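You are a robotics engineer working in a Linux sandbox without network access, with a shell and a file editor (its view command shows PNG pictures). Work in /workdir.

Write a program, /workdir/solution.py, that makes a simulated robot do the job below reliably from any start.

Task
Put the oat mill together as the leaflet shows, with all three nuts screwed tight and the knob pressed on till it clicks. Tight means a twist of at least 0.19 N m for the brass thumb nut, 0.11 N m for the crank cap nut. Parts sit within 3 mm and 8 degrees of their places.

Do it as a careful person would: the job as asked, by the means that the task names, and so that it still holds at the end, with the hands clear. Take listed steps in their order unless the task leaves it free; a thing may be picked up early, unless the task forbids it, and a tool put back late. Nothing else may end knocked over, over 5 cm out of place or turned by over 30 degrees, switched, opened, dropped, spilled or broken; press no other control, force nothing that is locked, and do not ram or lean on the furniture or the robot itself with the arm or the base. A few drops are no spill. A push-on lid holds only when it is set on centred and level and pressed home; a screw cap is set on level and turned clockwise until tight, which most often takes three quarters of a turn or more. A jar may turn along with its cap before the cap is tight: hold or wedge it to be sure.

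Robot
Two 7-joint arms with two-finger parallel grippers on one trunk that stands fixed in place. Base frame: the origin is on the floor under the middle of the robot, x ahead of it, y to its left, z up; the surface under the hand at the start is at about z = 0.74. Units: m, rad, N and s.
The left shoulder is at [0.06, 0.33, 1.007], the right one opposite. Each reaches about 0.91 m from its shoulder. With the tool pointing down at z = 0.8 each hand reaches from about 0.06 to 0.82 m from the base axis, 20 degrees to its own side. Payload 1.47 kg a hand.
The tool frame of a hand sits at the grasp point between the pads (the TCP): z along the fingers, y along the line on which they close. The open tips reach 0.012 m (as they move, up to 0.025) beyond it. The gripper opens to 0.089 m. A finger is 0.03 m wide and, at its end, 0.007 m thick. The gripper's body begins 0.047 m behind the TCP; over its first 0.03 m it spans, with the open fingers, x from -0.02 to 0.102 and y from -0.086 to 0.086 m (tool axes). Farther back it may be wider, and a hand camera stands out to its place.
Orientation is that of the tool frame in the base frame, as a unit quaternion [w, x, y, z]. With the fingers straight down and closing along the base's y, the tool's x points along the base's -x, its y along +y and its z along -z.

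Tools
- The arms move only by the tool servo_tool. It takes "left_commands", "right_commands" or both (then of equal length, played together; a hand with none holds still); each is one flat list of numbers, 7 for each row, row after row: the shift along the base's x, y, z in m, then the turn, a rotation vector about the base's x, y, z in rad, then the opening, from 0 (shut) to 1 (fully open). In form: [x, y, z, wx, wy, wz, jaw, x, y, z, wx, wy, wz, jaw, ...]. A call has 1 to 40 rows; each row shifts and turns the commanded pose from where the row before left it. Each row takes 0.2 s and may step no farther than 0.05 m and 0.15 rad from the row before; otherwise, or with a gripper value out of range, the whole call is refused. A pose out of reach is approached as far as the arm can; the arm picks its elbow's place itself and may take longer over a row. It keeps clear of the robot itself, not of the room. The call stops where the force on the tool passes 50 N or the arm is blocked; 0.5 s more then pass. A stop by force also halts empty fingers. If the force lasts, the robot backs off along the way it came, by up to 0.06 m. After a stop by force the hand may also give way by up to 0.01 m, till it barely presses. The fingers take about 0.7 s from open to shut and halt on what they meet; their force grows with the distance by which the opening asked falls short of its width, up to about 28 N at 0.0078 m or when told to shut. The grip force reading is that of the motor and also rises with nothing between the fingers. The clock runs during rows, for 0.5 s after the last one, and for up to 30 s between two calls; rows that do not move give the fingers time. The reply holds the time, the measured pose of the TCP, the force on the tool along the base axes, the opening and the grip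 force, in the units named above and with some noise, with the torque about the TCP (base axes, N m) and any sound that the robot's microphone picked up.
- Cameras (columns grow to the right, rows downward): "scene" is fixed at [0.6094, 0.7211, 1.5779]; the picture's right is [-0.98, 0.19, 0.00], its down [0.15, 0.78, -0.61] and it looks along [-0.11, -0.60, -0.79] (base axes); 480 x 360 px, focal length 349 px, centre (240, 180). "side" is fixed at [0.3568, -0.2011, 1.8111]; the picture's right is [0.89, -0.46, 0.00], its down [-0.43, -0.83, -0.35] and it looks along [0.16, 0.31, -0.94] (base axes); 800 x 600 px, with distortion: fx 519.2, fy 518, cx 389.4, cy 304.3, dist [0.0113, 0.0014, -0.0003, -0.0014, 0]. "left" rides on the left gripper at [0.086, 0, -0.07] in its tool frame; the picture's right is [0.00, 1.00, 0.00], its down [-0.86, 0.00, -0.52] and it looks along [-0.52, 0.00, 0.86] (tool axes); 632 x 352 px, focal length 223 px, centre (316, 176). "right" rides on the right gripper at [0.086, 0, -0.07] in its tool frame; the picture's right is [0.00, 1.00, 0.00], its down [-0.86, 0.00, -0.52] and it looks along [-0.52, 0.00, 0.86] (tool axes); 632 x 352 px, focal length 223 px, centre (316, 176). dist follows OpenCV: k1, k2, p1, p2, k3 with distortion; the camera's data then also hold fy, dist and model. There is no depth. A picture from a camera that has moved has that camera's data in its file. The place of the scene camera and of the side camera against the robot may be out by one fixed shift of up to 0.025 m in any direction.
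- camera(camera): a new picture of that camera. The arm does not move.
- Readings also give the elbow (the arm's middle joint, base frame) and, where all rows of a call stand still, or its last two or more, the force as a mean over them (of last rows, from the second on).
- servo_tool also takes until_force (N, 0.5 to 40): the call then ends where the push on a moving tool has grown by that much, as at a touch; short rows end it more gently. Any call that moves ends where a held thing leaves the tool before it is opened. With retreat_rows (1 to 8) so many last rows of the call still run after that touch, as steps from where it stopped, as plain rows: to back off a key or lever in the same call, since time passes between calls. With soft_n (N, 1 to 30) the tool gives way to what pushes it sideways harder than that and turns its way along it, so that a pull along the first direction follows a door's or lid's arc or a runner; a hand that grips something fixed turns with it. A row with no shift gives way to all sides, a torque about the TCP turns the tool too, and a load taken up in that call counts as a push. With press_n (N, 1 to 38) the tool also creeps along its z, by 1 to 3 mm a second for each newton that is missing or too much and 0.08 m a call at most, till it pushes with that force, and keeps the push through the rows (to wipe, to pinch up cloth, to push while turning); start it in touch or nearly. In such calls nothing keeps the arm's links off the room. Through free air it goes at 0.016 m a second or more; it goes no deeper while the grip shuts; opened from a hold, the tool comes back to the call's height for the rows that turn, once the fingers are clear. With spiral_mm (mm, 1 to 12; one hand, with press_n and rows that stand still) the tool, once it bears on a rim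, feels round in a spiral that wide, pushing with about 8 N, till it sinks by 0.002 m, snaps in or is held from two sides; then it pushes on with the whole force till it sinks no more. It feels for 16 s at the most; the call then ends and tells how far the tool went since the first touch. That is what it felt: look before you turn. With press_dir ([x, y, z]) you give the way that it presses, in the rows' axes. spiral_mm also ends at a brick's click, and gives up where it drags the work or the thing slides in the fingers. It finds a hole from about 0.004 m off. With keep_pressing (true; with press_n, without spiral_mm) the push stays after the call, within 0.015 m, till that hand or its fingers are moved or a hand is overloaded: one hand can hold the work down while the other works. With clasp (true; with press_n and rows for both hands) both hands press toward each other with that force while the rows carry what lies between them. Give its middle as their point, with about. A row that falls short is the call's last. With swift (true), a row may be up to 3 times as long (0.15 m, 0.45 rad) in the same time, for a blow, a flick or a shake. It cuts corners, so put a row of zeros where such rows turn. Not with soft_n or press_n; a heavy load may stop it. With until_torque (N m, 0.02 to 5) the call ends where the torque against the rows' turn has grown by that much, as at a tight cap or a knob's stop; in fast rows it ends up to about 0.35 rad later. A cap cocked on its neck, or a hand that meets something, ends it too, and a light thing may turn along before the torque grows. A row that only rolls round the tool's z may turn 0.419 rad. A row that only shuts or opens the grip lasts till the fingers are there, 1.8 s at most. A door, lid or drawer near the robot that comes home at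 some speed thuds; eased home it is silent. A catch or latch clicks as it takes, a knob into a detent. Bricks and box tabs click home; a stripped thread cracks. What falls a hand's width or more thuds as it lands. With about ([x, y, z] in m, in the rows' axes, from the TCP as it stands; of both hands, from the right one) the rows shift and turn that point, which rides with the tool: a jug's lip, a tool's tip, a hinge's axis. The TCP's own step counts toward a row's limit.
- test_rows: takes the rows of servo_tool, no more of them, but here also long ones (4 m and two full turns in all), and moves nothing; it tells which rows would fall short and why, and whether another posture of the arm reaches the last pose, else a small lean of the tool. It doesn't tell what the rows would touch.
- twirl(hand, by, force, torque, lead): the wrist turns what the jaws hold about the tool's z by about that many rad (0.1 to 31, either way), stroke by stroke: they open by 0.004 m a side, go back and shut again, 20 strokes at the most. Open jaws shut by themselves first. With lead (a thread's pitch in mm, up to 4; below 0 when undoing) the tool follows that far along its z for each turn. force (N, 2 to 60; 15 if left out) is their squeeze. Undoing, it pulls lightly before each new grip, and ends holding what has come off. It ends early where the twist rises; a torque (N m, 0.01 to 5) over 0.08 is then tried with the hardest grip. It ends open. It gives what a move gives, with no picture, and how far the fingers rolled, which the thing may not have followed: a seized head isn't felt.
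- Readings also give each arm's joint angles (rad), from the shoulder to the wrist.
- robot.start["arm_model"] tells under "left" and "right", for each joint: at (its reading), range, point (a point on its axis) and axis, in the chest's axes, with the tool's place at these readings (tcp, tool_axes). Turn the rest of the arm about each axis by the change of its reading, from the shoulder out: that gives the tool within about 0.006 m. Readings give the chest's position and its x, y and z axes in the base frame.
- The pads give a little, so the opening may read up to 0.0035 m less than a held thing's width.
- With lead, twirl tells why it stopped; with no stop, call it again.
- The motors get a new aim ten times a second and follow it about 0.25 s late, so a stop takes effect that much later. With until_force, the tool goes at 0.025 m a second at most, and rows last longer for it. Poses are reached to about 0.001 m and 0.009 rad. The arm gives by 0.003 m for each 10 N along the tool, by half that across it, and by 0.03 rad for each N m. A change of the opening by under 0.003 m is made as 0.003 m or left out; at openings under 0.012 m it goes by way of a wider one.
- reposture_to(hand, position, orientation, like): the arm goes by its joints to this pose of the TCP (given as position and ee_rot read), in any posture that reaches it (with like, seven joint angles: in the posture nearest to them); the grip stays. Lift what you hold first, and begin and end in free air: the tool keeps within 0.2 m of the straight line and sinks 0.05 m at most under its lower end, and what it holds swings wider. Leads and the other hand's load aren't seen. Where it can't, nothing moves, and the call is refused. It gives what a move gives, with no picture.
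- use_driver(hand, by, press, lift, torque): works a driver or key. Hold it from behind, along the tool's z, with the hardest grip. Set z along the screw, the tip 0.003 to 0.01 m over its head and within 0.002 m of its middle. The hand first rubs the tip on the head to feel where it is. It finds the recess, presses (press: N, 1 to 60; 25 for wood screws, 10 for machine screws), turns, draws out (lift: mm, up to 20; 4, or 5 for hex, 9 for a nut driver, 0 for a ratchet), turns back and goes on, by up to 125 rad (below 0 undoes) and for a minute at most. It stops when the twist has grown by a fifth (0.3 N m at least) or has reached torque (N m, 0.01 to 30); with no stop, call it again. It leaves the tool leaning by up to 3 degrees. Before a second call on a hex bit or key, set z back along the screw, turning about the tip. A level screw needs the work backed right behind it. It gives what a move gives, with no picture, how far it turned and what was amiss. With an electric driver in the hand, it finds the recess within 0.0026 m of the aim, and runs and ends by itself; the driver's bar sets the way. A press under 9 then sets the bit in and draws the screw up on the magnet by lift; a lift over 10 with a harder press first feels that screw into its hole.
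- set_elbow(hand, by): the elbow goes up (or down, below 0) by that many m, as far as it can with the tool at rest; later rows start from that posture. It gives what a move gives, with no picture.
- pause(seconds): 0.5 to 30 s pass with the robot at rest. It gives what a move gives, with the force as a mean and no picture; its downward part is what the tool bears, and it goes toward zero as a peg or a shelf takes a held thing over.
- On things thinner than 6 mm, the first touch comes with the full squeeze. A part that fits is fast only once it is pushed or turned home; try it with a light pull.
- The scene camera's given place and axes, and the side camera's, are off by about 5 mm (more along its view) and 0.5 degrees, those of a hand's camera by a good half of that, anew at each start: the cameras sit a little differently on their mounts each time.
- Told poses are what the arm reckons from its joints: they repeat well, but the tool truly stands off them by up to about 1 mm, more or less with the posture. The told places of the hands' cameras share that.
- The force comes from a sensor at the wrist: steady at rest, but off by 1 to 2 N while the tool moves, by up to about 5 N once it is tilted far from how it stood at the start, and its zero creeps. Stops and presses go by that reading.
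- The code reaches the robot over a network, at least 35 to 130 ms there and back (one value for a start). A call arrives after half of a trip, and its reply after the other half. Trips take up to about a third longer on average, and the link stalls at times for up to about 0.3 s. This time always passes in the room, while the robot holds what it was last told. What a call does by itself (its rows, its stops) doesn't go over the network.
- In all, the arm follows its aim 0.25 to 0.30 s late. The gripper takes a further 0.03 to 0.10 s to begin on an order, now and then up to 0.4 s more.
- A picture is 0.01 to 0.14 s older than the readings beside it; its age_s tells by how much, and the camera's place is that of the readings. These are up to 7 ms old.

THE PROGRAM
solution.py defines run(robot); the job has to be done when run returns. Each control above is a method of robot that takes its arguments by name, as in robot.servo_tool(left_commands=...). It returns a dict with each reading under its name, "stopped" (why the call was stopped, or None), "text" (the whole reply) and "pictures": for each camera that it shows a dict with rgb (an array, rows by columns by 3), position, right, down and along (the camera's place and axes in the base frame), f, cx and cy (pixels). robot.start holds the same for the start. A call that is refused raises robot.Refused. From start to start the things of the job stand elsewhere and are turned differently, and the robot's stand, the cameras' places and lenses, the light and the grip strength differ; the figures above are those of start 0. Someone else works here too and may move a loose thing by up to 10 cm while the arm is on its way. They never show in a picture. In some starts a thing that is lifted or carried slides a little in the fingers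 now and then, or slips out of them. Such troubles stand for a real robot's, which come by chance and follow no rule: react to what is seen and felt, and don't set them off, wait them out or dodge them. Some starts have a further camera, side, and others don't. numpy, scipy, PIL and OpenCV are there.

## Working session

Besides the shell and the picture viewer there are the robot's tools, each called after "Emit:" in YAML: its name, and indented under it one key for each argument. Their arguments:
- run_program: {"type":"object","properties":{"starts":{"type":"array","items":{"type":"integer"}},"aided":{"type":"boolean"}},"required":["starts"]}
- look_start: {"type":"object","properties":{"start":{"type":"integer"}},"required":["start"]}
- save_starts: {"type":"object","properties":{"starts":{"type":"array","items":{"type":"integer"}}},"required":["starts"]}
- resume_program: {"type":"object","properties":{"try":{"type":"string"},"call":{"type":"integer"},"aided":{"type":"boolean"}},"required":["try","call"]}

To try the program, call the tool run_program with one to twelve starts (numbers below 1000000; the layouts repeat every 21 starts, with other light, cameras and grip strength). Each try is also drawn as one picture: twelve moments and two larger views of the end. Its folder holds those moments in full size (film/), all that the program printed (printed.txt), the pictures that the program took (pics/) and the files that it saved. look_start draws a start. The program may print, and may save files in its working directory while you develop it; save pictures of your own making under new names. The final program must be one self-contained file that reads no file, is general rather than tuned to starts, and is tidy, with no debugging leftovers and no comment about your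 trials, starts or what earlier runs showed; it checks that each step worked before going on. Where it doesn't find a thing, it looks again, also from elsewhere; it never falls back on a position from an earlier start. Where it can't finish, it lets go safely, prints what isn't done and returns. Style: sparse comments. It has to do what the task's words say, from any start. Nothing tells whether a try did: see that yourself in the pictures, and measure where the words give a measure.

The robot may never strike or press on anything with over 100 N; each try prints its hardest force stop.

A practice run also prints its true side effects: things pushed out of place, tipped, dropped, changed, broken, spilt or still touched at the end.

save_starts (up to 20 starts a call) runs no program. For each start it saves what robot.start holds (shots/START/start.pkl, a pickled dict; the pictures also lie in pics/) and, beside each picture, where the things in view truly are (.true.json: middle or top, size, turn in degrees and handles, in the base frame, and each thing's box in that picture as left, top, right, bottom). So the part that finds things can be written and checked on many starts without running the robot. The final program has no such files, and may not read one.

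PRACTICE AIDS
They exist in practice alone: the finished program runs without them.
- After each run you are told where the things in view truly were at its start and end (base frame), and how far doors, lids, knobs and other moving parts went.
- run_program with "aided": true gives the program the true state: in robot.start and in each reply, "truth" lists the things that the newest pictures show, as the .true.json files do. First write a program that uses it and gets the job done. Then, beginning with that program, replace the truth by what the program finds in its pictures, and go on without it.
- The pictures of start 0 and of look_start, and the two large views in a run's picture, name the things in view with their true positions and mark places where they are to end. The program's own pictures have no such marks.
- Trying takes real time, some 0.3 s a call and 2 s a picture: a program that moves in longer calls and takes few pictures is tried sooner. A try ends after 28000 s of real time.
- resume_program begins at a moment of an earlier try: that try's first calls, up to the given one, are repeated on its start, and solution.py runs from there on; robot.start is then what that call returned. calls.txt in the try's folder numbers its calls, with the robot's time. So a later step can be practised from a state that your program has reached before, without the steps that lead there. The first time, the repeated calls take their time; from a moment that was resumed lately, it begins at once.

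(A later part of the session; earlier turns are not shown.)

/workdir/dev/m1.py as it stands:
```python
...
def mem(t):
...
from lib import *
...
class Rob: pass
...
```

```bash
cd /workdir; cat src/80_job.py src/90_mill.py
```

```text
# Handling parts

# Lookouts of the left hand: ahead of the mill and to its left (m); yaw, pitch and roll (degrees).
LOOKOUTS = [(-0.15, 0.4, 0, 0, 0), (-0.15, 0.26, 150, 0, 0), (-0.15, 0.13, -80, 0, -20), (-0.15, 0, -150, 0, 0),
            (-0.08, 0.03, -150, -22, 0), (-0.05, 0, -90, 20, 0), (0, 0.02, -30, 0, 0), (-0.03, 0.04, 80, 0, 20),
            (-0.08, 0.1, 150, -22, 0), (0, 0.16, 90, 20, 0), (0, 0.3, 150, 0, 0), (0, 0.4, 80, 0, 0), (0, 0.36, -80, 0, 0)]


def lookouts(arm, mill, height):
    for ahead, aside, yaw, pitch, roll in LOOKOUTS:
        p = np.array([mill[0] + ahead, mill[1] + arm.sign * aside, height])
        T = upright_tool(p, bearing(p - arm.shoulder) + arm.sign * yaw * DEG)
        yield arm.drawn_in(T @ frame(R=rot(np.array([arm.sign * roll, pitch, 0]) * DEG)))


def is_short(A, B):
    return is_near(A, B, 0.12) and norm(rotvec(A @ inv(B))) < 0.1


class Hands:
    """Moves both arms about the bench, looks for things, takes them and sets them down."""

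    def __init__(self, robot, parts):
        self.robot, self.parts = robot, parts
        self.arms = [Arm(robot, side) for side in ("left", "right")]
        self.bench = None
        self.sightings = []

    def route(self, arm, goal):
        """Two poses over the arm's start and its goal, with a clear way through them."""
        boxes = arm.boxes()
        points = np.concatenate([self.bench.obstacles()] + [other.skin() for other in self.arms if other is not arm])

        def clear(path, margin):
            return self.bench.gaps(path, boxes, points, max(margin, 0) + MM).min() >= margin

        ends = np.array([arm.aim, goal])
        if is_short(*ends) and clear(line(*ends, 0.01), 7 * MM):
            return ends
        margins = self.bench.gaps(ends, boxes, points, 5 * MM) - 3 * MM
        margins[margins < -2 * MM] = -np.inf
        for margin in (25 * MM, 10 * MM):
            for height in np.arange(ends[:, 2, 3].min(), self.bench.table + 0.42, 0.025):
                over = [arm.drawn_in(shifted(T, max(height - T[2, 3], 0) * EZ)) for T in ends]
                if (arm.reaches(over[1][None])[0] and clear(arm.sweep(*over), margin)
                        and all(clear(line(end, T, 0.01), least) for end, T, least in zip(ends, over, margins))):
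                    return over
        raise Trouble("there is no clear way for the hand")

    def with_room(self, arm, T):
        """T, raised and drawn in as far as it takes for the hand to stand free; None if that does not help."""
        Ts = np.array([arm.drawn_in(shifted(T, rise * EZ)) for rise in np.arange(0, 0.25, 0.015)])
        free = arm.reaches(Ts) & (self.bench.gaps(Ts, arm.boxes(), self.bench.obstacles(), 0.012) > 0.01)
        return Ts[np.argmax(free)] if free.any() else None

    def travel(self, arm, goal):
        for other in self.arms:
            if other is not arm and goal is not arm.parking and not other.steadying:
                self.park(other)

        def go(way, T):
            if not is_near(arm.aim, T, 0.3 * MM) and way(T):
                raise Trouble("the arm was stopped on its way")

        for _ in range(3):
            first, second = self.route(arm, goal)
            if is_near(arm.aim, first, MM):
                break
            go(arm.move, first)
        go(arm.move if is_short(first, second) else arm.reposture, second)
        go(arm.move, goal)

    def park(self, arm):
        if not is_near(arm.pose, arm.parking, 0.02):
            self.travel(arm, arm.parking)

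    def views_from(self, arm, poses):
        views = []
        for T in poses:
            T = self.with_room(arm, T)
            if T is not None:
                self.travel(arm, T)
                views.append(arm.look())
        return views

    def side_views(self, arm, T):
        return self.views_from(arm, [T @ frame(side * EY) for side in (-0.05, 0.05)])

    def views_round(self, point):
        arm = min(self.arms, key=lambda arm: norm(arm.shoulder - point))
        arm.open(FULL_OPENING)
        yaws = bearing(point - arm.shoulder) + np.array([-150, -90, -30, 30, 90, 150]) * DEG
        return self.views_from(arm, upright_tool(point + 0.04 * heading(yaws) + 0.12 * EZ, yaws))

    def missing(self):
        known = self.bench.loose + self.bench.fitted + [arm.held for arm in self.arms if arm.held]
        return list((collections.Counter(self.parts) - collections.Counter(thing.shape for thing in known)).elements())

    def survey(self):
        for arm in self.arms:
            arm.reposture(arm.parking)
        mill = spot_base([*self.robot.start["pictures"].values(), self.robot.camera(camera="scene")["pictures"]["scene"]])
        views, cloud = [], []
        for arm in self.arms:
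            own = []
            for T in lookouts(arm, MIDDLE_OF_REACH if mill is None else mill, TABLE_HEIGHT + 0.28):
                with contextlib.suppress(Trouble):
                    arm.reposture(T)
                    arm.rest(1)
                    own.append(arm.look())
            arm.reposture(arm.parking)
            cloud.append(calibrate(own))
            views += own
        mill = spot_base([view.picture for view in views])
        if mill is None:
            raise Trouble("the mill's base is not in sight")
        self.bench = Bench(views, np.concatenate(cloud), mill)
        search = Search(self.bench, views)
        self.sightings = search.find(self.parts)
        self.follow_up()
        self.bench.scenery = np.r_[self.bench.scenery, search.strangers()]

    def is_gone(self, thing, views):
        """Whether the pictures show the thing's place well enough to tell that it is no longer there."""
        shape, others = thing.shape, self.bench.around(thing, 0.15)
        views = [view for view in views if norm(view.eye - thing.centre) < 0.45
                 and len(view.edges(shape, thing.pose, others)[0]) > 0.5 * len(shape.edges(apply(inv(thing.pose), view.eye))[0])]
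        if not views:
            return False
        T = refine(shape, thing.pose, views, leeway((1, 1, 0.3), 0.5), (2, 1.5, 1), others)
        return clearness(shape, T, views, others) < 0.5 or not is_near(T, thing.pose, 6 * MM)

    def take_stock(self, views, focus=None):
        gone = [thing for thing in self.bench.loose if self.is_gone(thing, views)]
        self.bench.loose = [thing for thing in self.bench.loose if thing not in gone]
        self.sightings += [Sighting(0.5, thing) for thing in gone]
        if self.missing() and views:
            self.sightings += Search(self.bench, views, focus).find(self.missing())

    def follow_up(self, point=None):
        """Looks closely at the point, and then wherever a missing part may have been sighted."""
        visited, tries = [], collections.Counter()
        while True:
            if point is not None:
                visited.append(np.r_[point[:2], self.bench.table])
                self.take_stock(self.views_round(visited[-1]), visited[-1])
            self.sightings = [Sighting(rating, thing) for rating, thing in self.sightings
                              if thing.shape in self.missing() and tries[thing.shape] < 3 + self.parts.count(thing.shape)
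                              and all(norm((thing.centre - spot)[:2]) > 0.04 for spot in visited)]
            if not self.sightings:
                return
            thing = max(self.sightings, key=by_rating).thing
            tries[thing.shape] += 1
            point = thing.centre

    def look_again(self, thing):
        self.bench.loose.remove(thing)
        self.follow_up(thing.centre)

    def look_everywhere(self):
        views = []
        for arm in self.arms:
            arm.open(FULL_OPENING)
            middle = self.bench.base.centre + np.random.uniform(-0.04, 0.04, 3)
            views += self.views_from(arm, lookouts(arm, middle, self.bench.table + 0.26))
        self.take_stock(views)
        self.follow_up()

    def pick(self, thing, plan):
        arm, shape, bench = plan.arm, thing.shape, self.bench
        level = lean(thing.pose) < 0.5 * DEG and shape is not CRANK
        stiffness = leeway((5, 5, 0.1), (0.1, 0.1, 3)) if level else leeway((4, 4, 0.7), 3)
        before = self.with_room(arm, thing.pose @ plan.grasp @ frame(-0.06 * EZ))
        if before is None:
            raise Trouble(f"there is no room over the {shape.name}")
        arm.open(FULL_OPENING if not level else plan.grip.width + plan.spread)
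        views = [] if level else self.side_views(arm, before)
        arm.open(plan.grip.width + plan.spread)
        self.travel(arm, before)
        views.append(arm.look())
        for other in bench.loose:
            if norm(other.centre - thing.centre) < 0.15 and self.is_gone(other, views):
                self.look_again(other)
                raise Trouble(f"the {other.shape.name} has been moved")
        others = bench.around(thing)
        thing.pose = refine(shape, thing.pose, views, stiffness, others=others)
        grasp = thing.pose @ plan.grasp
        arm.move(grasp @ frame(-0.04 * EZ), rest=0)
        blocked = arm.move(grasp, step=4 * MM, until_force=6)
        if not blocked:
            views.append(arm.look())
            if shape is CONE:
                thing.pose = aligned(shape, thing.pose, views, others)
            thing.pose = refine(shape, thing.pose, views, stiffness, (2, 1.5, 1, 1), others)
            arm.open(0)
        if blocked or abs(arm.width + MM - plan.grip.width) > 3.5 * MM:
            arm.open(plan.grip.width + plan.spread)
            arm.move(grasp @ frame(-0.04 * EZ), step=8 * MM)
            self.look_again(thing)
            raise Trouble(f"the fingers missed the {shape.name}")
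        bench.loose.remove(thing)
        arm.held, arm.grip = Thing(shape, squared(plan.grip, inv(arm.pose) @ thing.pose)), plan.grip
        width, view = arm.width, arm.look().from_tool()
        self.fit_load(arm, shape, view, 0.2, 0.2 if level else 1)
        arm.tracing = Tracing(shape, arm.held.pose, view)
        arm.move(shifted(grasp, LIFT * EZ), step=6 * MM)
        slid = self.check_load(arm, arm.look())
        if (slid and purchase(plan.grip, inv(arm.held.pose @ plan.grip.frame)) < 3) or arm.width < width - 2 * MM:
            arm.move(grasp, step=2 * MM, until_force=3)
            self.let_go(arm)
            arm.lost = thing
            raise Trouble(f"the {shape.name} slid in the fingers")

    def fit_load(self, arm, shape, view, along, pitch):
        held = arm.held
        stiffness = leeway((0.3, 0.5, along), (0.1, pitch, 0.1 if arm.grip.flat else 2), upright_axes(held.pose))
        held.pose = refine(shape, held.pose, [view], stiffness, (2, 1.5, 1, 1), pivot=apply(inv(held.pose), 0.017 * EZ))

    def check_load(self, arm, view):
        """Corrects where the part sits in the fingers and returns how far it has slid."""
        held, view = arm.held, view.from_tool()
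        down = unit(-arm.pose[2, :3] * [1, 0, 1])
        slide = max(np.arange(0, min(arm.grip.high - arm.grip.low + 4, 30)) * MM,
                    key=lambda by: agreement(arm.tracing, shifted(held.pose, by * down), [view]) - 0.08 * (by > 0))
        held.pose = shifted(held.pose, slide * down)
        self.fit_load(arm, arm.tracing, view, *((1, 1) if slide else (0.1, 0.2)))
        return slide

    def best_turn(self, arm, site):
        """The turn about its own axis with which the held part is best left at the site."""
        options = spin(circle(arm.held.shape.period / DEG or 5))
        boxes = swept_boxes(arm.grip.width, arm.grip.width + RELEASE)
        return options[site.choose([arm], site.pose @ options @ inv(arm.held.pose), boxes)[1]]

    def let_go(self, arm):
        thing, arm.held = arm.load, None
        arm.open(arm.grip.width + RELEASE)
        arm.move(shifted(arm.aim, LIFT * EZ), step=8 * MM)
        return thing

    def set_down(self, arm, sites):
        for site in sites:
            with contextlib.suppress(Trouble):
                pose = site.pose @ self.best_turn(arm, site)
                break
        else:
            raise Trouble(f"there is no place for the {arm.held.shape.name}")
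        self.travel(arm, shifted(pose, 0.02 * EZ) @ inv(arm.held.pose))
        self.check_load(arm, arm.look())
        arm.move(shifted(pose, -4 * MM * EZ) @ inv(arm.held.pose), step=1.5 * MM, until_force=3)
        thing = self.let_go(arm)
        if lean(thing.pose) < 5 * DEG:
            self.bench.loose.append(Thing(thing.shape, self.bench.levelled(thing.shape, thing.pose)))
        else:
            self.follow_up(thing.centre)

    def put_aside(self, arm):
        bench, shape = self.bench, arm.held.shape
        holder = [Site(bench, bench.fixtures[0].pose, LIFT)] * (shape is AXLE)
        self.set_down(arm, itertools.chain(holder, (
            resting_site(bench, arm.held, spot, turn) for lying in (shape is AXLE, True)
            for spot in bench.free_spots(shape.radius, 5) for turn in rests(shape, lying))))


# The mill

Step = collections.namedtuple("Step", "shape x seat lips torque", defaults=(None,))
Step.__doc__ = "A part's place in the mill (mm), and the heights at which it meets other parts on its way down."

LEFT_ROD, BOTH_RODS, RIGHT_ROD = ((thread, 168) for thread in THREADS.values())
AXLE_TOP, HEX_TOP = (AXLE, 189), (AXLE, 178)
LEAFLET = [Step(CUP, 0, 20, [(BASE, 23)]),
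           Step(SIEVE, 0, 51, [(CUP, 57)]),
           Step(POST, -ROD_X, 20, [LEFT_ROD]),
           Step(POST, ROD_X, 20, [RIGHT_ROD]),
           Step(DECK, 0, 76, [BOTH_RODS]),
           Step(AXLE, 0, 76, [(DECK, 88)]),
           Step(CONE, 0, 91, [AXLE_TOP, HEX_TOP]),
           Step(RING, 0, 88, [AXLE_TOP, (DECK, 96)]),
           Step(HOPPER, 0, 96, [AXLE_TOP, (RING, 110)]),
           Step(POST, -ROD_X, 88, [LEFT_ROD]),
           Step(POST, ROD_X, 88, [RIGHT_ROD]),
           Step(BRIDGE, 0, 144, [AXLE_TOP, HEX_TOP, BOTH_RODS]),
           Step(NUT, -ROD_X, 156, [LEFT_ROD], 0.19),
           Step(NUT, ROD_X, 156, [RIGHT_ROD], 0.19),
           Step(CRANK, 0, 156, [AXLE_TOP, HEX_TOP]),
           Step(CAP, 0, 180, [(CRANK, 189)], 0.11),
           Step(KNOB, PIN_X, 180, [(CRANK, 195)])]
THREAD = 6.4
TORQUE_RESERVE = 1.45
LOOSENESS = {AXLE: leeway((1, 1, 0.3), (1, 1, 0.3)), CRANK: leeway((2, 2, 0.3), (1, 1, 5)),
             **dict.fromkeys(THREADS.values(), leeway((0.7, 0.7, 0.5), (0.02, 0.02, 0.2)))}
SIDE_PLAY = 0.55 * MM
TWIST_PLAY = {CONE: 7 * DEG, CRANK: 7 * DEG, RING: 2 * DEG, DECK: 0.5 * DEG, BRIDGE: 0.5 * DEG}


class Groping:
    """The odds of where a hole lies against where it was seen, as sideways shifts and a twist in units of the play."""

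    def __init__(self, shape, seen):
        self.seen, self.play = seen, np.array([SIDE_PLAY, SIDE_PLAY, TWIST_PLAY.get(shape, 1)])
        steps = np.arange(-6, 6.1, 0.5)
        self.guesses = np.array(list(itertools.product(steps, steps, steps[3:-3] if shape in TWIST_PLAY else [0])))
        self.odds = np.exp(-norm(self.guesses * [0.8, 0.8, 0.4 if shape.period == 60 * DEG or shape is CRANK else 1.2]))

    def after_catch(self, pose, push):
        """The pose to try next, after the part has caught at this one and was pushed sideways."""
        away = self.guesses - np.r_[(pose - self.seen)[:2, 3], rotvec(pose @ inv(self.seen))[2]] / self.play
        self.odds *= 1 - 0.97 * np.exp(-(norm(away) / 1.3) ** 4)
        self.odds *= np.exp(min(norm(push), 1.5) * np.tanh(away @ unit(push)))
        x, y, twist = self.guesses[self.odds.argmax()] * self.play
        return frame((self.seen[0, 3] + x, self.seen[1, 3] + y, pose[2, 3]), spin(twist) @ self.seen)


class Job(Hands):
    def __init__(self, robot):
        super().__init__(robot, [step.shape for step in LEAFLET])
        self.done = 0

    def mate(self, shape):
        return next(thing for thing in (self.bench.base, *self.bench.threads, *self.bench.fitted) if thing.shape is shape)

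    def place_at(self, step, lip, height):
        """Pose of the part at this height in the mill when it is in line with the lip."""
        base, mate = self.bench.base.pose, self.mate(lip[0]).pose
        spot = apply(mate, [step.x * MM, 0, base[2, 3] + lip[1] * MM - mate[2, 3]])
        yaw = bearing(base[:3, 0])
        if lip[0] is not AXLE or step.shape in (CONE, CRANK):
            yaw += wrap(bearing(mate[:3, 0]) - yaw, lip[0].period or 1e-6)
        return frame(np.r_[spot[:2], base[2, 3] + height * MM], spin(yaw))

    def resting(self, step):
        """Height at which the part comes to rest without being turned."""
        return step.seat + THREAD * bool(step.torque)

    def site(self, step, without=None):
        height = self.resting(step)
        return Site(self.bench, self.place_at(step, step.lips[-1], height), (step.lips[0][1] + 12 - height) * MM, without)

    def height(self, thing):
        return (thing.pose[2, 3] - self.bench.base.pose[2, 3]) / MM

    def locate(self, thing, views):
        shape, others = thing.shape, self.bench.around(thing)
        if thing in self.bench.threads:
            thing.pose, others = self.bench.base.pose, self.bench.fitted
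        if shape is CRANK:
            thing.pose = max(thing.pose @ spin(np.arange(-60, 61, 1.5) * DEG), key=lambda T: agreement(shape, T, views, others))
        stiffness = LOOSENESS.get(shape, leeway((2, 2, 0.02), (0.02, 0.02, 1)))
        thing.pose = refine(shape, thing.pose, views, stiffness, (3, 2, 1.5, 1, 1), others, pivot=0 * EZ)

    def fetch(self, step):
        for _ in range(4):
            if not any(thing.shape is step.shape for thing in self.bench.loose):
                self.look_everywhere()
            if not any(thing.shape is step.shape for thing in self.bench.loose):
                raise Trouble(f"the {step.shape.name} is nowhere to be seen")
            plan, thing, pose, site = plan_fetch(self.bench, self.arms, step.shape, functools.partial(self.site, step))
            if plan.arm is None:
                self.look_again(thing)
                raise Trouble(f"the {step.shape.name} cannot be taken as it lies")
            thing.pose = pose
            self.pick(thing, plan)
            if site is None:
                return plan.arm
            self.set_down(plan.arm, [site])
        raise Trouble(f"no good hold on the {step.shape.name}")

    def lower(self, arm, height, pace):
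        if self.height(arm.load) > height + 1:
            arm.move(shifted(arm.aim, (height - self.height(arm.load)) * MM * EZ), step=pace * MM, rest=2, until_force=4 + pace / 2)
        return self.height(arm.load)

    def sink(self, arm, seen, height, enough, pace):
        """Lowers the held part along the axis of the pose seen; where it catches too high, feels for the way on."""
        weight, ledge, tries = arm.force, np.inf, 0
        while self.lower(arm, height, pace) > enough:
            if self.height(arm.load) < ledge - 3:
                if self.check_load(arm, arm.look()) > 1.5 * MM:
                    continue
                groping = Groping(arm.held.shape, seen if ledge == np.inf else frame(seen[:3, 3], arm.load.pose))
                ledge = self.height(arm.load)
            target = groping.after_catch(arm.load.pose, (arm.force - weight) * [1, 1, 0])
            lag = (arm.aim - arm.pose)[:3, 3] * [0.7, 0.7, 0]
            arm.settle(shifted(target @ inv(arm.held.pose), lag + MM * EZ), 0, until_force=10)
            tries += 1
            if tries > 40:
                raise Trouble(f"the {arm.held.shape.name} does not go in")

    def insert(self, arm, step):
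        turn, resting = self.best_turn(arm, self.site(step)), self.resting(step)

        def tool(lip, height):
            return self.place_at(step, lip, height) @ turn @ inv(arm.held.pose)

        first = step.lips[0]
        views = self.side_views(arm, tool(first, first[1] + 20))
        if views:
            self.check_load(arm, views[-1])
        self.travel(arm, tool(first, first[1] + 12))
        for lip, below in zip(step.lips, [lip[1] + 3 for lip in step.lips[1:]] + [resting + 3]):
            self.sink(arm, arm.load.pose, lip[1] + 12, lip[1] + 14, 5)
            if lip is not HEX_TOP:
                views.append(arm.look())
                self.check_load(arm, views[-1])
                self.locate(self.mate(lip[0]), views)
                arm.settle(tool(lip, self.height(arm.load)))
            through = max(lip[1] - 15, below)
            self.sink(arm, self.place_at(step, lip, through) @ turn, through, through + 2, 1.6)
        self.sink(arm, arm.load.pose, resting + 8, resting + 10, 5)
        self.sink(arm, arm.load.pose, resting - 6, resting + (1.5 if step.shape is CAP else 2.2), 1.6)
        if step.shape is CRANK:
            self.straighten(arm, arm.load.pose)
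        yaw = spin(bearing(self.let_go(arm).pose[:3, 0]))
        thing = Thing(step.shape, frame(self.place_at(step, step.lips[-1], resting)[:3, 3], yaw))
        if step.shape is CONE:
            self.mate(AXLE).pose = frame(self.mate(AXLE).pose[:3, 3], yaw)
        self.bench.fitted.append(thing)
        if self.is_gone(thing, [arm.look()]) and self.is_gone(thing, self.views_round(thing.centre)):
            arm.lost = self.bench.fitted.pop()
            raise Trouble(f"the {step.shape.name} did not stay in its place")

    def straighten(self, arm, crank):
        """Turns the crank, held at this pose, in line with the bridge and returns its new pose."""
        askew = wrap(bearing(self.bench.base.pose[:3, 0]) - bearing(crank[:3, 0])) * EZ
        before = arm.pose
        if norm(askew) > 2 * DEG:
            arm.move(turned(arm.aim, askew, crank[:3, 3]), step=3 * MM, until_force=6)
        return arm.pose @ inv(before) @ crank

    def steady_crank(self, arm, wrench):
        """Takes the crank by its pin, from outside the room that the other hand needs for turning."""
        crank = self.mate(CRANK)
        site = Site(self.bench, crank.pose, 0.01, crank)
        rims = [(norm(abs(box[:, :2]).max(0)) + 0.015) * way + z * EZ for box in hand_boxes(CAP.grip.width + RELEASE)
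                for z in np.arange(*box[:, 2], 0.01) for way in heading(circle(5))]
        site.points = np.r_[site.points, apply(shifted(wrench, -THREAD * MM * EZ), rims)]
        plan = plan_grasp([arm], CRANK, PIN_GRIP, site, site)
        if plan.arm is None:
            raise Trouble("the crank cannot be held")
        arm.open(PIN_GRIP.width + plan.spread)
        self.travel(arm, crank.pose @ plan.grasp @ frame(-0.03 * EZ))
        self.locate(crank, [arm.look()])
        arm.steadying = True
        arm.move(crank.pose @ plan.grasp, step=4 * MM, until_force=5)
        arm.open(0)
        if not 1.5 * MM < arm.width < 9 * MM:
            raise Trouble("the fingers missed the crank's pin")
        crank.pose = self.straighten(arm, crank.pose)

    def release_crank(self):
        for arm, other in itertools.permutations(self.arms):
            if arm.steadying:
                self.park(other)
                arm.open(0.02)
                arm.move(arm.aim @ frame(-0.03 * EZ), step=8 * MM)
                arm.steadying = False

    def screw(self, step, nut):
        grip = nut.shape.grip
        over = nut.pose[:3, 3] + ((grip.low + 1.5) * MM + fingertip(grip.width)) * EZ
        arm = min(self.arms, key=lambda arm: norm(over - arm.shoulder))
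        wrenches = {arm: upright_tool(over, bearing(over - arm.shoulder) + circle(30)) for arm in self.arms}
        if nut.shape is CAP and self.arms[0].reaches(wrenches[self.arms[0]]).any():
            arm = self.arms[0]
        _, k = Site(self.bench, nut.pose, 0.015, nut).choose([arm], wrenches[arm], hand_boxes(grip.width + RELEASE))
        grasp = inv(nut.pose) @ wrenches[arm][k]
        if nut.shape is CAP:
            self.steady_crank(next(other for other in self.arms if other is not arm), nut.pose @ grasp)
        arm.open(grip.width + 14 * MM)
        self.travel(arm, shifted(nut.pose @ grasp, 0.015 * EZ))
        self.locate(nut, [arm.look()])
        arm.move(nut.pose @ grasp, step=3 * MM, until_force=5)
        start, stopped = arm.pose, ""
        for _ in range(6):
            stopped = stopped or arm.call("twirl", hand=arm.side, by=25, lead=1, torque=step.torque * TORQUE_RESERVE)
        nut.pose = shifted(nut.pose, (arm.pose - start)[2, 3] * EZ)
        arm.aim = arm.pose
        arm.open(grip.width + 14 * MM)
        arm.move(shifted(arm.aim, 0.02 * EZ), step=8 * MM)
        gone = self.is_gone(nut, [arm.look()])
        self.release_crank()
        if "torque asked" not in stopped or gone or abs(self.height(nut) - step.seat) > 2.5:
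            raise Trouble(f"the {nut.shape.name} is not tight")

    def press(self, knob):
        """Presses the knob on with the shut fingers, harder and harder until it clicks."""
        top = apply(knob.pose, KNOB.height * EZ)
        Ts = np.concatenate([upright_tool(top, circle(15)) @ frame(R=rot(pitch * EY)) for pitch in (0, 0.15)]) @ frame(-fingertip(0) * EZ)
        arm, k = Site(self.bench, knob.pose, 0.04, knob).choose(self.arms, Ts, hand_boxes(0))
        arm.open(0)
        self.travel(arm, shifted(Ts[k], 0.012 * EZ))
        touched = arm.move(shifted(Ts[k], -6 * MM * EZ), step=1.2 * MM, until_force=3)
        for force in (8, 14, 19, 24, 29, 34, 38, 38):
            if touched and not self.clicked():
                arm.rest(6, press_n=force, press_dir=[0, 0, -1])
        arm.move(shifted(arm.aim, 0.06 * EZ), step=8 * MM)
        arm.aim = arm.pose
        if not self.clicked():
            raise Trouble("the knob has not clicked")

    def clicked(self):
        return any(sound in arm.heard for arm in self.arms for sound in ("snap", "click"))

    def find_on_mill(self, step, lost):
        """Whether a part that was lost on its way in has dropped to its seat or hangs above it."""
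        shape, resting = step.shape, self.resting(step)
        seat = Thing(shape, self.place_at(step, step.lips[-1], resting))
        if norm((lost.pose - seat.pose)[:2, 3]) > 0.012:
            return False
        views, others = self.views_round(seat.centre), self.bench.around(seat, 0.15)
        rises = np.arange(0, step.lips[0][1] + 2 - resting)[:, None] * MM * EZ
        T = max(frame(seat.pose[:3, 3] + rises, lost.pose), key=lambda T: agreement(shape, T, views, others))
        thing = Thing(shape, refine(shape, aligned(shape, T, views, others), views, leeway(2, 5), others=others))
        if clearness(shape, thing.pose, views, others) < 0.65:
            return False
        seated = self.height(thing) < resting + 2.2 and lean(thing.pose) < 5 * DEG
        (self.bench.fitted if seated else self.bench.loose).append(thing)
        return True

    def recover(self):
        """Empties the hands and finds out what has become of a part that slipped or was dragged along."""
        fitted = self.bench.fitted
        self.release_crank()
        for arm in self.arms:
            if arm.held:
                self.put_aside(arm)
                if fitted and self.is_gone(fitted[-1], self.views_round(fitted[-1].centre)):
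                    arm.lost, self.done = fitted.pop(), self.done - 1
            if arm.lost:
                lost, arm.lost = arm.lost, None
                if not self.find_on_mill(LEAFLET[self.done], lost):
                    self.follow_up(lost.centre)

    def fit_next(self):
        self.recover()
        step = LEAFLET[self.done]
        if len(self.bench.fitted) == self.done:
            arm = self.fetch(step)
            for each in self.arms:
                each.heard = ""
            self.insert(arm, step)
        if step.torque:
            self.screw(step, self.bench.fitted[-1])
        if step.shape is KNOB:
            self.press(self.bench.fitted[-1])
        self.done += 1

    def assemble(self, count):
        while self.done < count:
            self.fit_next()

    def withdraw(self):
        self.release_crank()
        for arm in self.arms:
            if arm.held:
                with contextlib.suppress(Trouble):
                    self.put_aside(arm)
            if arm.held:
                arm.move(shifted(arm.aim, -0.4 * EZ), step=5 * MM, until_force=3)
                self.let_go(arm)
            self.park(arm)


def persist(action, tries):
    for _ in range(tries - 1):
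        try:
            return action()
        except Trouble as trouble:
            print(f"Trying again: {trouble}.")
    return action()


def run(robot):
    job = Job(robot)
    try:
        persist(job.survey, 2)
        for count in range(1, len(LEAFLET) + 1):
            persist(functools.partial(job.assemble, count), 7)
        print("The mill is assembled.")
    except Trouble as trouble:
        print(f"Stopped: {trouble}. Not done: {', '.join(step.shape.name for step in LEAFLET[job.done:])}.")
    if job.bench:
        with contextlib.suppress(Trouble):
            persist(job.withdraw, 3)
```

```bash
cd /workdir/dev; cat hook.py d1.py lib.py res.py mkres.py sm lg ed.py m1.py| cut -c1-220; ls /workdir; df -h /workdir | tail -1; free -m; nproc
```

```text
import pickle,time,traceback,sys
np.set_printoptions(suppress=True,precision=2,linewidth=170)
LOG=open('log.txt','w');VIEWS=[];CALLS=[0]
def log(*a): LOG.write(" ".join(map(str,a))+"\n");LOG.flush()
class Spy:
    def __init__(s,r): s.r=r;s.start=r.start;s.Refused=r.Refused
    def __getattr__(s,n):
        def f(**k):
            CALLS[0]+=1
            r=getattr(s.r,n)(**k)
            if n=='camera': return r
            h=k.get('hand') or ('left' if 'left_commands' in k else 'right')
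            rows=np.reshape(k.get(h+'_commands',[]),(-1,7))
            o={a:b for a,b in k.items() if a not in('hand','position','orientation','like',h+'_commands')}
            ex={a:b for a,b in r.items() if not a.startswith(('left_','right_','chest')) and a not in('text','t','pictures','truth','stops so far') and 'joints allow' not in a and not a.startswith('stopped in') and b is 
            if 'stopped' in ex: ex['stopped']=ex['stopped'].replace('; the commanded pose is now the measured one','').replace('the force on the tool changed by as much as was asked','touch')
            more=[l for l in r['text'].split('\n') if l.strip() and l.split(':')[0] not in r]
            log(f"  #{CALLS[0]} {r['t']:.0f}s {h[0]} {n[:5]}",*([len(rows),(rows[:,:3].sum(0)*1e3).round(1)] if len(rows) else []),o or '','->',(np.array(r[h+'_position'])*1e3).round(1),'F',np.round(r.get(h+'_mean force'
            return r
        return f
def spy(cls,name,after=None,before=None):
    g=isinstance(cls,dict);f=cls[name] if g else getattr(cls,name)
    def w(*a,**k):
        if before: before(*a,**k)
        r=f(*a,**k)
        if after: after(r,*a,**k)
        return r
    if g: cls[name]=w
    else: setattr(cls,name,w)
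def _look(v,a):
    v.n=len(VIEWS);v.call=CALLS[0];VIEWS.append(dict(v.picture,side=a.side,tag='',width=a.width,tool=a.pose,call=CALLS[0],held=a.held and (a.held.shape.name,a.held.pose)))
spy(Arm,'look',_look)
FITS=[]
def _ref(T,sh,T0,views,*a,**k):
    who=sys._getframe(2).f_code.co_name
    if who in QUIET or not views: return
    if isinstance(sh,Tracing): sh.name='trace';sh.radius=.03
    d=inv(T0)@T
    log(f'  fit{len(FITS)} {who} {sh.name} v{[v.n for v in views]}',pp(T),'moved',((apply(T,sh.centre)-apply(T0,sh.centre))*1e3).round(1),(rotvec(T@inv(T0))/DEG).round(1),'ag %.2f'%agreement(sh,T,views[-1:],k.get('others
    im=overlay(views[-1],[(sh,T)],240,k.get('others',()));cv2.putText(im,f'{len(FITS)} {who}',(2,12),0,.45,(255,0,0),1);FITS.append(im)
QUIET=set();REF=refine
spy(globals(),'refine',_ref)
def dump():
    for v in VIEWS: v['rgb']=cv2.imencode('.png',np.uint8(v['rgb']))[1]
    pickle.dump(VIEWS,open('views.pkl','wb'));pickle.dump([cv2.imencode('.jpg',f)[1] for f in FITS],open('fits.pkl','wb'))

QUIET|={'match','find_base','find_board','is_gone'}
print=lambda *a: log('PRINT',*a)
T0=time.process_time()
def _plan(r,*a):
    p,th,pose,site=r;log(f'PLAN {th.shape.name} {pp(pose)} cost {p.cost:.1f}',p.arm and p.arm.side,p.arm and f'pitch {180-lean(p.grasp)/DEG:.0f} w {p.grip.width*1e3:.0f}+{p.spread*1e3:.0f}','VIA '+pp(site.pose) if site e
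spy(globals(),'plan_fetch',_plan)
def _state(J):
    st=LEAFLET[J.done]
    log('STEP',J.done,st.shape.name,'call',CALLS[0]);save_state(J)
def save_state(J):
    class Pk(pickle.Pickler):
        def persistent_id(s,o): return o.name if isinstance(o,Shape) else o.__name__ if any(o is c for c in(Thing,Bench,Camera)) else None
    with open(f'state{CALLS[0]}.pkl','wb') as o: Pk(o).dump((J.bench,J.done,[(a.camera,a.aim,a.jaw,a.held,a.lost) for a in J.arms],J.robot.start['arm_model']))
spy(Job,'fit_next',before=_state)
def _gone(r,J,th,views):
    others=J.bench.around(th,.15);sh=th.shape
    vs=[v for v in views if norm(v.eye-th.centre)<.45 and len(v.edges(sh,th.pose,others)[0])>.5*len(sh.edges(apply(inv(th.pose),v.eye))[0])]
    if vs:
        T=REF(sh,th.pose,vs,leeway((1,1,.3),.5),(2,1.5,1),others);log('  GONE' if r else '  here',sh.name,sys._getframe(2).f_code.co_name,[v.n for v in vs],'%.2f %.1f'%(clearness(sh,T,vs,others),norm((T-th.pose)[:3,3])*1
        if r: FITS.append(overlay(vs[-1],[(sh,T)],240,others,half=sh.radius*1.5))
spy(Hands,'is_gone',_gone)
def _found(r,S,shapes): log(f'SEARCH v{S.views[0].n}:{S.views[-1].n+1}',S.focus,[s.name for s in shapes] if len(shapes)<6 else '',*[f'{t.shape.name[:4]} {x:.2f}{np.int32(t.centre*1e3)}' for x,t in r[:3]])
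def _acc(S,t):
    if S.focus is not None: log('FOUND',t.shape.name,'%.2f'%S.sightings(t.shape,.5)[0].rating,pp(t.pose))
spy(Search,'accept',before=_acc)
spy(Job,'find_on_mill',lambda r,*a: r and log('ON MILL'))
spy(Search,'find',_found)
spy(Job,'sink',lambda r,J,a,s,h,e,*x: log(f'  sunk {a.held.shape.name} {J.height(a.load):.1f} for {h} off {((a.load.pose-s)[:2,3]*1e3).round(1)}'))
spy(Hands,'check_load',lambda r,J,a,*x: r and log(f'  SLID {a.held.shape.name} {r*1e3:.0f}'))
_off=lambda T,g: np.r_[(T-g.seen)[:2,3]*1e3,rotvec(T@inv(g.seen))[2]/DEG].round(1)
spy(Groping,'after_catch',lambda r,g,T,push: log('  PROBING z%.1f'%(T[2,3]*1e3-749),_off(T,g),'push',push[:2].round(1),'next',_off(r,g)))
_run=run
def run(robot):
    try: _run(Spy(robot))
    except Exception: log(traceback.format_exc())
    log('END cpu',time.process_time()-T0,'calls',CALLS[0]);dump()
from common import *
import time
exec(compile(''.join(open(f).read() for f in sorted(glob.glob('/workdir/src/*.py'))),'solution','exec'))
exec(open('/workdir/dev/draw.py').read())
NAMES={'flour cup':CUP,'flour sieve':SIEVE,'spacer post':POST,'burr deck':DECK,'mill axle':AXLE,'cone burr':CONE,'ring burr':RING,'mill hopper':HOPPER,'mill bridge':BRIDGE,'mill crank':CRANK,'brass thumb nut':NUT,'crank 
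def mkviews(V):
    C={h:Camera() for h in('left','right')}
    for v in V: C[v['side']].mounts.append(inv(v['tool'])@told_pose(v))
    out=[]
    for v in V:
        w=View(v,C[v['side']],v['width']);w.tag=v['tag'];w.side=v['side'];out.append(w)
    return out,C
def rundir(run,s=None): return glob.glob(f'/workdir/runs/{run:03d}_start{"*" if s is None else s}')[0]
SHAPES={sh.name:sh for sh in [*NAMES.values(),BASE]}
def runviews(run,s=None,cal=None):
    V=pickle.load(open(rundir(run,s)+'/views.pkl','rb'))
    for v in V:
        if v['rgb'].ndim<3: v['rgb']=cv2.imdecode(v['rgb'],1)
    W,C=mkviews(V)
    for v,w in zip(V,W):
        if v.get('held'): w.load=[Thing(SHAPES[v['held'][0]],v['tool']@v['held'][1])]
        if 'error' in v: C[v['side']].error=v['error']
    for i,w in enumerate(W): w.n=i
    for h,x in (cal or {}).items(): x=np.array(x);C[h].error=frame(x[:3]*MM,rot(x[3:]*DEG))
    return W,C
def vplane(v,O,U,W,ur,vr,s=6,step=5):
    Pp=v.pose;return plane(dict(v.picture,position=Pp[:3,3],right=Pp[:3,0],down=Pp[:3,1],along=Pp[:3,2]),O,U,W,ur,vr,s,step)
def survey(s,run=18):
    CAL=pickle.load(open(f'/workdir/dev/cal{run}.pkl','rb'));V,C=runviews(run,s,{h:CAL[s,h] for h in('left','right')})
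    return V[:15]+V[19:36]+V[40:],CAL[s]
def pmap(f,xs):
    import multiprocessing as mp
    cv2.setNumThreads(1)
    with mp.get_context('fork').Pool(2) as p: return p.map(f,xs,1)
def bench(s,run=18):
    f=f'/workdir/dev/cache_b{run}_{s}.pkl';A={sh.name:sh for sh in globals().values() if isinstance(sh,Shape)}
    class Pk(pickle.Pickler):
        def persistent_id(s,o): return o.name if isinstance(o,Shape) else None
    class Un(pickle.Unpickler):
        def persistent_load(s,n): return A[n]
    if not os.path.exists(f):
        V,cloud=survey(s,run)
        with open(f,'wb') as o: Pk(o).dump(Bench(V,cloud,spot_base(start(s)['pictures'].values())))
    return Un(open(f,'rb')).load()
def loadstate(run,s,call):
    A={sh.name:sh for sh in [*globals().values(),*THREADS.values()] if isinstance(sh,Shape)};A.update(Thing=Thing,Bench=Bench,Camera=Camera)
    class Un(pickle.Unpickler):
        def persistent_load(s,n): return A[n]
    class Rob: pass
    b,done,arms,model=Un(open(f'{rundir(run,s)}/state{call}.pkl','rb')).load()
    r=Rob();r.start=start(s%21);J=Job(r);J.bench,J.done=b,done
    for a,x in zip(J.arms,arms):
        a.camera,a.aim,a.jaw,a.held,a.lost=x;a.pose=a.aim;a.width=a.jaw
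        if a.held: a.grip=a.held.shape.grip;a.width=a.grip.width
    return J
def stateviews(run,s,J):
    V,C=runviews(run,s)
    for a in J.arms: C[a.side].error=a.camera.error;C[a.side].table_shade=a.camera.table_shade
    return V

import base64,zlib,io
STATE="eJy83Hk8llvbMH5jSqYilDJUlIqUIZUsqSiNJFORmSJzhgYZKkMyk4iETFFIMi/zPM/zPJMkolR+x7r3vp/3eZ73cz/7fu7783v9sT97f619Xetc57HWOtZxXi4nmqATrBR/+9ntRStrYKZnHKgo6Bx4P3C3F42ujrVBoBetsvENM6P/UFprYx0Lg0BjakUvGgtz0oDd7PYtCwfh63rmV
CALLS[0]=194
_init=Job.__init__
def _resume(J,robot):
    A={sh.name:sh for sh in globals().values() if isinstance(sh,Shape)};A.update(Thing=Thing,Bench=Bench,Camera=Camera)
    class Un(pickle.Unpickler):
        def persistent_load(s,n): return A[n]
    b,done,arms,model=Un(io.BytesIO(zlib.decompress(base64.b64decode(STATE)))).load()
    robot.start=dict(robot.start,arm_model=model);robot.start.setdefault("chest position",[0,0,1.0071]);_init(J,robot);J.bench,J.done=b,done
    for a,x in zip(J.arms,arms):
        a.camera,a.aim,a.jaw,a.held,a.lost=x
        if a.held: a.grip=a.held.shape.grip
Job.__init__=_resume
Job.survey=lambda J: None
import sys,base64,zlib
r,s,c=map(int,sys.argv[1:4])
b=base64.b64encode(zlib.compress(open(f'/workdir/runs/{r:03d}_start{s}/state{c}.pkl','rb').read())).decode()
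open('/workdir/dev/res.py','w').write(f'''
import base64,zlib,io
STATE="{b}"
CALLS[0]={c}
_init=Job.__init__
def _resume(J,robot):
    A={{sh.name:sh for sh in [*globals().values(),*THREADS.values()] if isinstance(sh,Shape)}};A.update(Thing=Thing,Bench=Bench,Camera=Camera)
    class Un(pickle.Unpickler):
        def persistent_load(s,n): return A[n]
    b,done,arms,model=Un(io.BytesIO(zlib.decompress(base64.b64decode(STATE)))).load()
    robot.start=dict(robot.start,arm_model=model);robot.start.setdefault("chest position",[0,0,1.0071]);_init(J,robot);J.bench,J.done=b,done
    for a,x in zip(J.arms,arms):
        a.camera,a.aim,a.jaw,a.held,a.lost=x
        if a.held: a.grip=a.held.shape.grip
Job.__init__=_resume
Job.survey=lambda J: None
''')
#!/usr/bin/env python3
# sm RUN [starts]: one short summary per try
import sys,glob,re
r=int(sys.argv[1])
for d in sorted(glob.glob(f'/workdir/runs/{r:03d}_start*'),key=lambda d:int(d.split('start')[1])):
    s=int(d.split('start')[1])
    if sys.argv[2:] and str(s) not in sys.argv[2:]: continue
    o=[];n=0;step='';L=open(d+'/log.txt').read().split('\n')
    for i,l in enumerate(L):
        m=re.match(r'  #(\d+)',l)
        if m: n=int(m[1])
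        if l.startswith('STEP'): step=l.split()[1]
        if l.startswith('PRINT'): o.append(f'[{step}#{n} '+l[6:].replace('Trying again: ','').split('. Not done')[0].replace('the ','')+']')
        if 'PROBING' in l:
            if not(o and o[-1].startswith(f'p{step}#')): o.append(f'p{step}#{n}x0')
            a,b=o[-1].split('x');o[-1]=f'{a}x{int(b)+1}'
        if 'SLID' in l: o.append(f'slid{step}:{l.split()[-1]}')
        if 'VIA' in l: o.append(f'via{step}#{n}')
        if l.startswith('FOUND'): o.append('found-'+re.sub(r' \[.*lean (\d+).*',r'/\1°',l[6:]).replace(' ','_'))
        if l.startswith('ON MILL'): o.append('onmill')
        if l.startswith('Traceback'): o.append('CRASH '+' | '.join(x.strip() for x in L[-8:-2] if not x.strip().startswith(('~','^'))))
        if l.startswith('END'): o.append('cpu%.0f'%float(l.split()[2]))
    print(f'{s}({s%21}):',' '.join(o)[:900])
#!/usr/bin/env python3
# lg RUN START FROMCALL TOCALL [width]: log lines between two call numbers (at most 45 lines)
import sys,glob,re
r,s,a,b=map(int,sys.argv[1:5]);w=int(sys.argv[5]) if len(sys.argv)>5 else 150;n=0;out=[]
for l in open(f'/workdir/runs/{r:03d}_start{s}/log.txt'):
    m=re.match(r'  #(\d+)',l)
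    if m: n=int(m[1])
    if a<=n<=b and not l.startswith('  here'): out.append(re.sub(r' +',' ',l.rstrip()).replace("{'until_force': ","uf").replace("{'stopped': \"stopped in ","").replace("; the commanded pose now lies on the row's line, as
print('\n'.join(out[:45]))
def sub(p,*prs):
    import glob
    p=glob.glob('/workdir/src/'+p+'*')[0] if p[0].isdigit() else p
    s=open(p).read()
    for a,b in zip(prs[::2],prs[1::2]):
        assert a in s,(p,a); s=s.replace(a,b)
    open(p,'w').write(s)
def cut(p,a,b,new):
    import glob
    p=glob.glob('/workdir/src/'+p+'*')[0];s=open(p).read();i=s.index(a);j=s.index(b,i) if b else len(s);open(p,'w').write(s[:i]+new+s[j:])
import resource,sys
def mem(t):
import numpy,cv2,scipy.optimize,scipy.spatial,scipy.ndimage
mem('imports')
from lib import *
mem('shapes')
V,C=runviews(28,39);V=V[:26]
import gc;gc.collect();import ctypes;ctypes.CDLL('libc.so.6').malloc_trim(0)
mem('views')
cloud=[calibrate(V[:13]),calibrate(V[13:])];mem('calibrate')
mill=spot_base([v.picture for v in V]);b=Bench(V,np.concatenate(cloud),mill);mem('bench')
S=Search(b,V);mem('search init')
S.find([s.shape for s in LEAFLET]);mem('find');print(len(b.loose))
class Rob: pass
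r=Rob();r.start=start(18);J=Job(r);J.bench=b
del S,V;gc.collect();mem('freed')
plan_fetch(b,J.arms,CUP,functools.partial(J.site,LEAFLET[0]));mem('plan')
__pycache__
dev
mk.sh
pics
runs
shots
solution.py
src
start0
v
/dev/vda        252G  3.9G   78G   5% /
               total        used        free      shared  buff/cache   available
Mem:            3984         288        3763          13         114        3696
Swap:              0           0           0
2
```

```bash
cd /workdir; dev/sm 28 34 38 39; ls runs/028_start34 | head -40 | tr '\n' ' '; echo; grep -n "STEP\|PLAN\|PRINT" runs/028_start34/log.txt | cut -c1-170 | head -40
```

```text
34(13): found-knob_1.03/62° found-flour_sieve_1.29/21° found-flour_cup_1.25/0° [0#138 flour cup has been moved.] p4#276x1 found-ring_burr_1.11/1° [7#368 fingers missed ring burr.] found-ring_burr_1.10/2° [7#393 fingers missed ring burr.] found-ring_burr_1.11/2° [7#418 fingers missed ring burr.] found-ring_burr_1.12/1° [7#443 fingers missed ring burr.] found-ring_burr_1.11/1° [7#468 fingers missed ring burr.] found-ring_burr_1.13/2° [7#496 fingers missed ring burr.] found-ring_burr_1.05/13° [7#524 Stopped: fingers missed ring burr] cpu280
38(17): found-crank_1.20/21° found-knob_1.20/84° p1#156x4 p2#193x41 [2#275 spacer post does not go in.] p2#331x3 p4#395x42 [4#482 burr deck does not go in.] slid4:5 found-burr_deck_1.18/0° [4#523 burr deck has been moved.] [4#533 burr deck slipped out of fingers.] found-burr_deck_1.19/0° p4#567x1 p5#599x1 p6#631x14 slid7:4 p7#698x28 [12#898 thumb nut slipped out of fingers.] found-thumb_nut_0.96/173° p12#945x41 [12#1027 thumb nut does not go in.] found-thumb_nut_1.35/0° [13#1111 thumb nut cannot be taken as it lies.] found-thumb_nut_1.36/0° [13#1137 thumb nut cannot be taken as it lies.] found-thumb_nut_1.35/1°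 [13#1163 thumb nut cannot be taken as it lies.] found-thumb_nut_1.36/1° [13#1189 thumb nut cannot be taken as it lies.] found-thumb_nut_1.35/0° [13#1215 thumb nut cannot be taken as it lies.] found-thumb_nut_1.35/0° [13#1241 thumb nut cannot be taken as it lies.] found-thumb_nut_1.35/0° [
39(18): found-knob_1.18/85° p4#252x2 p6#318x1 p9#413x1 [15#619 hand cannot get there.] [15#619 hand cannot get there.] [15#619 hand cannot get there.] [15#619 hand cannot get there.] [15#619 hand cannot get there.] [15#619 hand cannot get there.] [15#619 Stopped: hand cannot get there] cpu209
calls.txt film film.png fits.pkl log.txt pics printed.txt solution.py state118.pkl state139.pkl state165.pkl state195.pkl state221.pkl state252.pkl state284.pkl state312.pkl state341.pkl state369.pkl state394.pkl state419.pkl state444.pkl state469.pkl state497.pkl views.pkl 
103:STEP 0 flour cup call 118
104:PLAN flour cup [328.3 -94.8 748.5 yaw -180.0 lean 0.0@9] cost 0.6 right pitch 0 w 54+16  cpu 132
131:PRINT Trying again: the flour cup has been moved.
132:STEP 0 flour cup call 139
133:PLAN flour cup [355.5 -141.9 748.5 yaw -180.0 lean 0.0@72] cost 0.6 right pitch 0 w 54+16  cpu 137
166:STEP 1 flour sieve call 165
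167:PLAN flour sieve [315.4 402.1 748.9 yaw 76.9 lean 21.2@90] cost 3.4 left pitch 0 w 54+16  cpu 143
202:STEP 2 spacer post call 195
203:PLAN spacer post [355.9 268.5 748.5 yaw -89.9 lean 0.0@177] cost 1.4 left pitch 30 w 18+16  cpu 165
234:STEP 3 spacer post call 221
235:PLAN spacer post [531.6 299.4 748.5 yaw 90.1 lean 0.0@9] cost 1.4 left pitch 30 w 18+16  cpu 182
273:STEP 4 burr deck call 252
274:PLAN burr deck [373.5 73.9 748.5 yaw 92.3 lean 0.0@70] cost 3.1 right pitch 0 w 56+16  cpu 188
314:STEP 5 axle call 284
315:PLAN axle [531.1 -124.8 749.9 yaw -144.9 lean 0.3@-23] cost 0.4 left pitch 0 w 8+16  cpu 190
350:STEP 6 cone burr call 312
351:PLAN cone burr [647.6 -217.1 739.5 yaw 61.0 lean 0.0@1] cost 2.1 left pitch 25 w 18+16  cpu 192
387:STEP 7 ring burr call 341
388:PLAN ring burr [583.9 249.2 748.5 yaw -174.0 lean 0.0@-13] cost 5.0 right pitch 60 w 44+16  cpu 202
418:PRINT Trying again: the fingers missed the ring burr.
419:STEP 7 ring burr call 369
420:PLAN ring burr [584.4 249.6 748.5 yaw -174.6 lean 0.0@137] cost 5.0 right pitch 60 w 44+16  cpu 213
447:PRINT Trying again: the fingers missed the ring burr.
448:STEP 7 ring burr call 394
449:PLAN ring burr [584.1 249.7 748.5 yaw -174.5 lean 0.0@28] cost 5.0 right pitch 60 w 44+16  cpu 225
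476:PRINT Trying again: the fingers missed the ring burr.
477:STEP 7 ring burr call 419
478:PLAN ring burr [584.0 249.5 748.5 yaw -174.5 lean 0.0@-20] cost 5.0 right pitch 60 w 44+16  cpu 236
505:PRINT Trying again: the fingers missed the ring burr.
506:STEP 7 ring burr call 444
507:PLAN ring burr [584.0 249.4 748.5 yaw -174.8 lean 0.0@-158] cost 5.0 right pitch 60 w 44+16  cpu 249
534:PRINT Trying again: the fingers missed the ring burr.
535:STEP 7 ring burr call 469
536:PLAN ring burr [584.0 249.5 748.5 yaw -174.7 lean 0.0@36] cost 5.0 right pitch 60 w 44+16  cpu 260
566:PRINT Trying again: the fingers missed the ring burr.
567:STEP 7 ring burr call 497
568:PLAN ring burr [583.7 249.4 748.5 yaw -174.6 lean 0.0@137] cost 5.0 right pitch 60 w 44+16  cpu 272
598:PRINT Stopped: the fingers missed the ring burr. Not done: ring burr, hopper, spacer post, spacer post, bridge, thumb nut, thumb nut, crank, cap nut, knob.
```

```bash
cd /workdir; dev/lg 28 34 341 353 170; cat runs/028_start34/printed.txt | tail -5
```

```text
 #342 668s r servo 3 [0. 0. 0.] -> [ 360. -289.8 1087.4] F [0.1 0.3 0.8] w60.5
 #343 670s l servo 5 [ 0. 0. 75.] -> [470.5 41.4 983. ] F [-0.4 -0.8 0.7] w26.6
 #344 672s l repos -> [ 359.8 370. 1086.8] F [-0.2 -0.8 0.2] w26.6
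 #345 676s r repos -> [590.9 185.8 851.6] F [0. 0.6 0.9] w60.5
 #346 677s r servo 3 [ 0. 0. -25.] -> [590.2 185.4 827.2] F [0. 0.2 0.9] w60.5
 fit51 pick ring burr v[104] [585.1 250.5 748.5 yaw -174.7 lean 0.0@110] moved [ 1.2 1.3 -0. ] [-0. -0. -0.7] ag 0.62
 #348 679s r servo 2 [ -1.2 18.5 -25. ] -> [600.5 201.6 820.1] F [0. 0.2 0.9] w60.5 {'the right forearm leant on something, up to 40 N': '', 'hardest press of base, trunk
 #349 680s r servo 11 [ -3.2 34.5 -20. ] uf6} -> [602.7 205.7 819.6] F [-0.2 0.2 0.8] w60.5 {'stopped': 'stopped in row 3 (right hand): the arm was blocked (forearm on so
 #350 682s r servo 4 [-13.3 -1.9 -17.4] -> [596.1 206.5 819. ] F [0. 0.3 0.9] w60.5 {'the right forearm leant on something, up to 34 N': '', 'hardest press of base, trunk
 #351 684s l servo 3 [0. 0. 0.] -> [ 359.5 370.4 1086.8] F [-0.6 -0.9 0.4] w88.6 {'the right forearm leant on something, up to 32 N': '', 'hardest press of base, trunk or
 #352 686s r servo 4 [ 0. 0. 50.] -> [589.7 203.6 852.2] F [-0.2 0.4 0.7] w60.5 {'the right forearm leant on something, up to 32 N': '', 'hardest press of base, trunk or 
 #353 689s r repos -> [ 359.6 -289.9 1087. ] F [0. 0.4 0.6] w60.5 {'hardest press of base, trunk or arm so far': '40 N'}
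```

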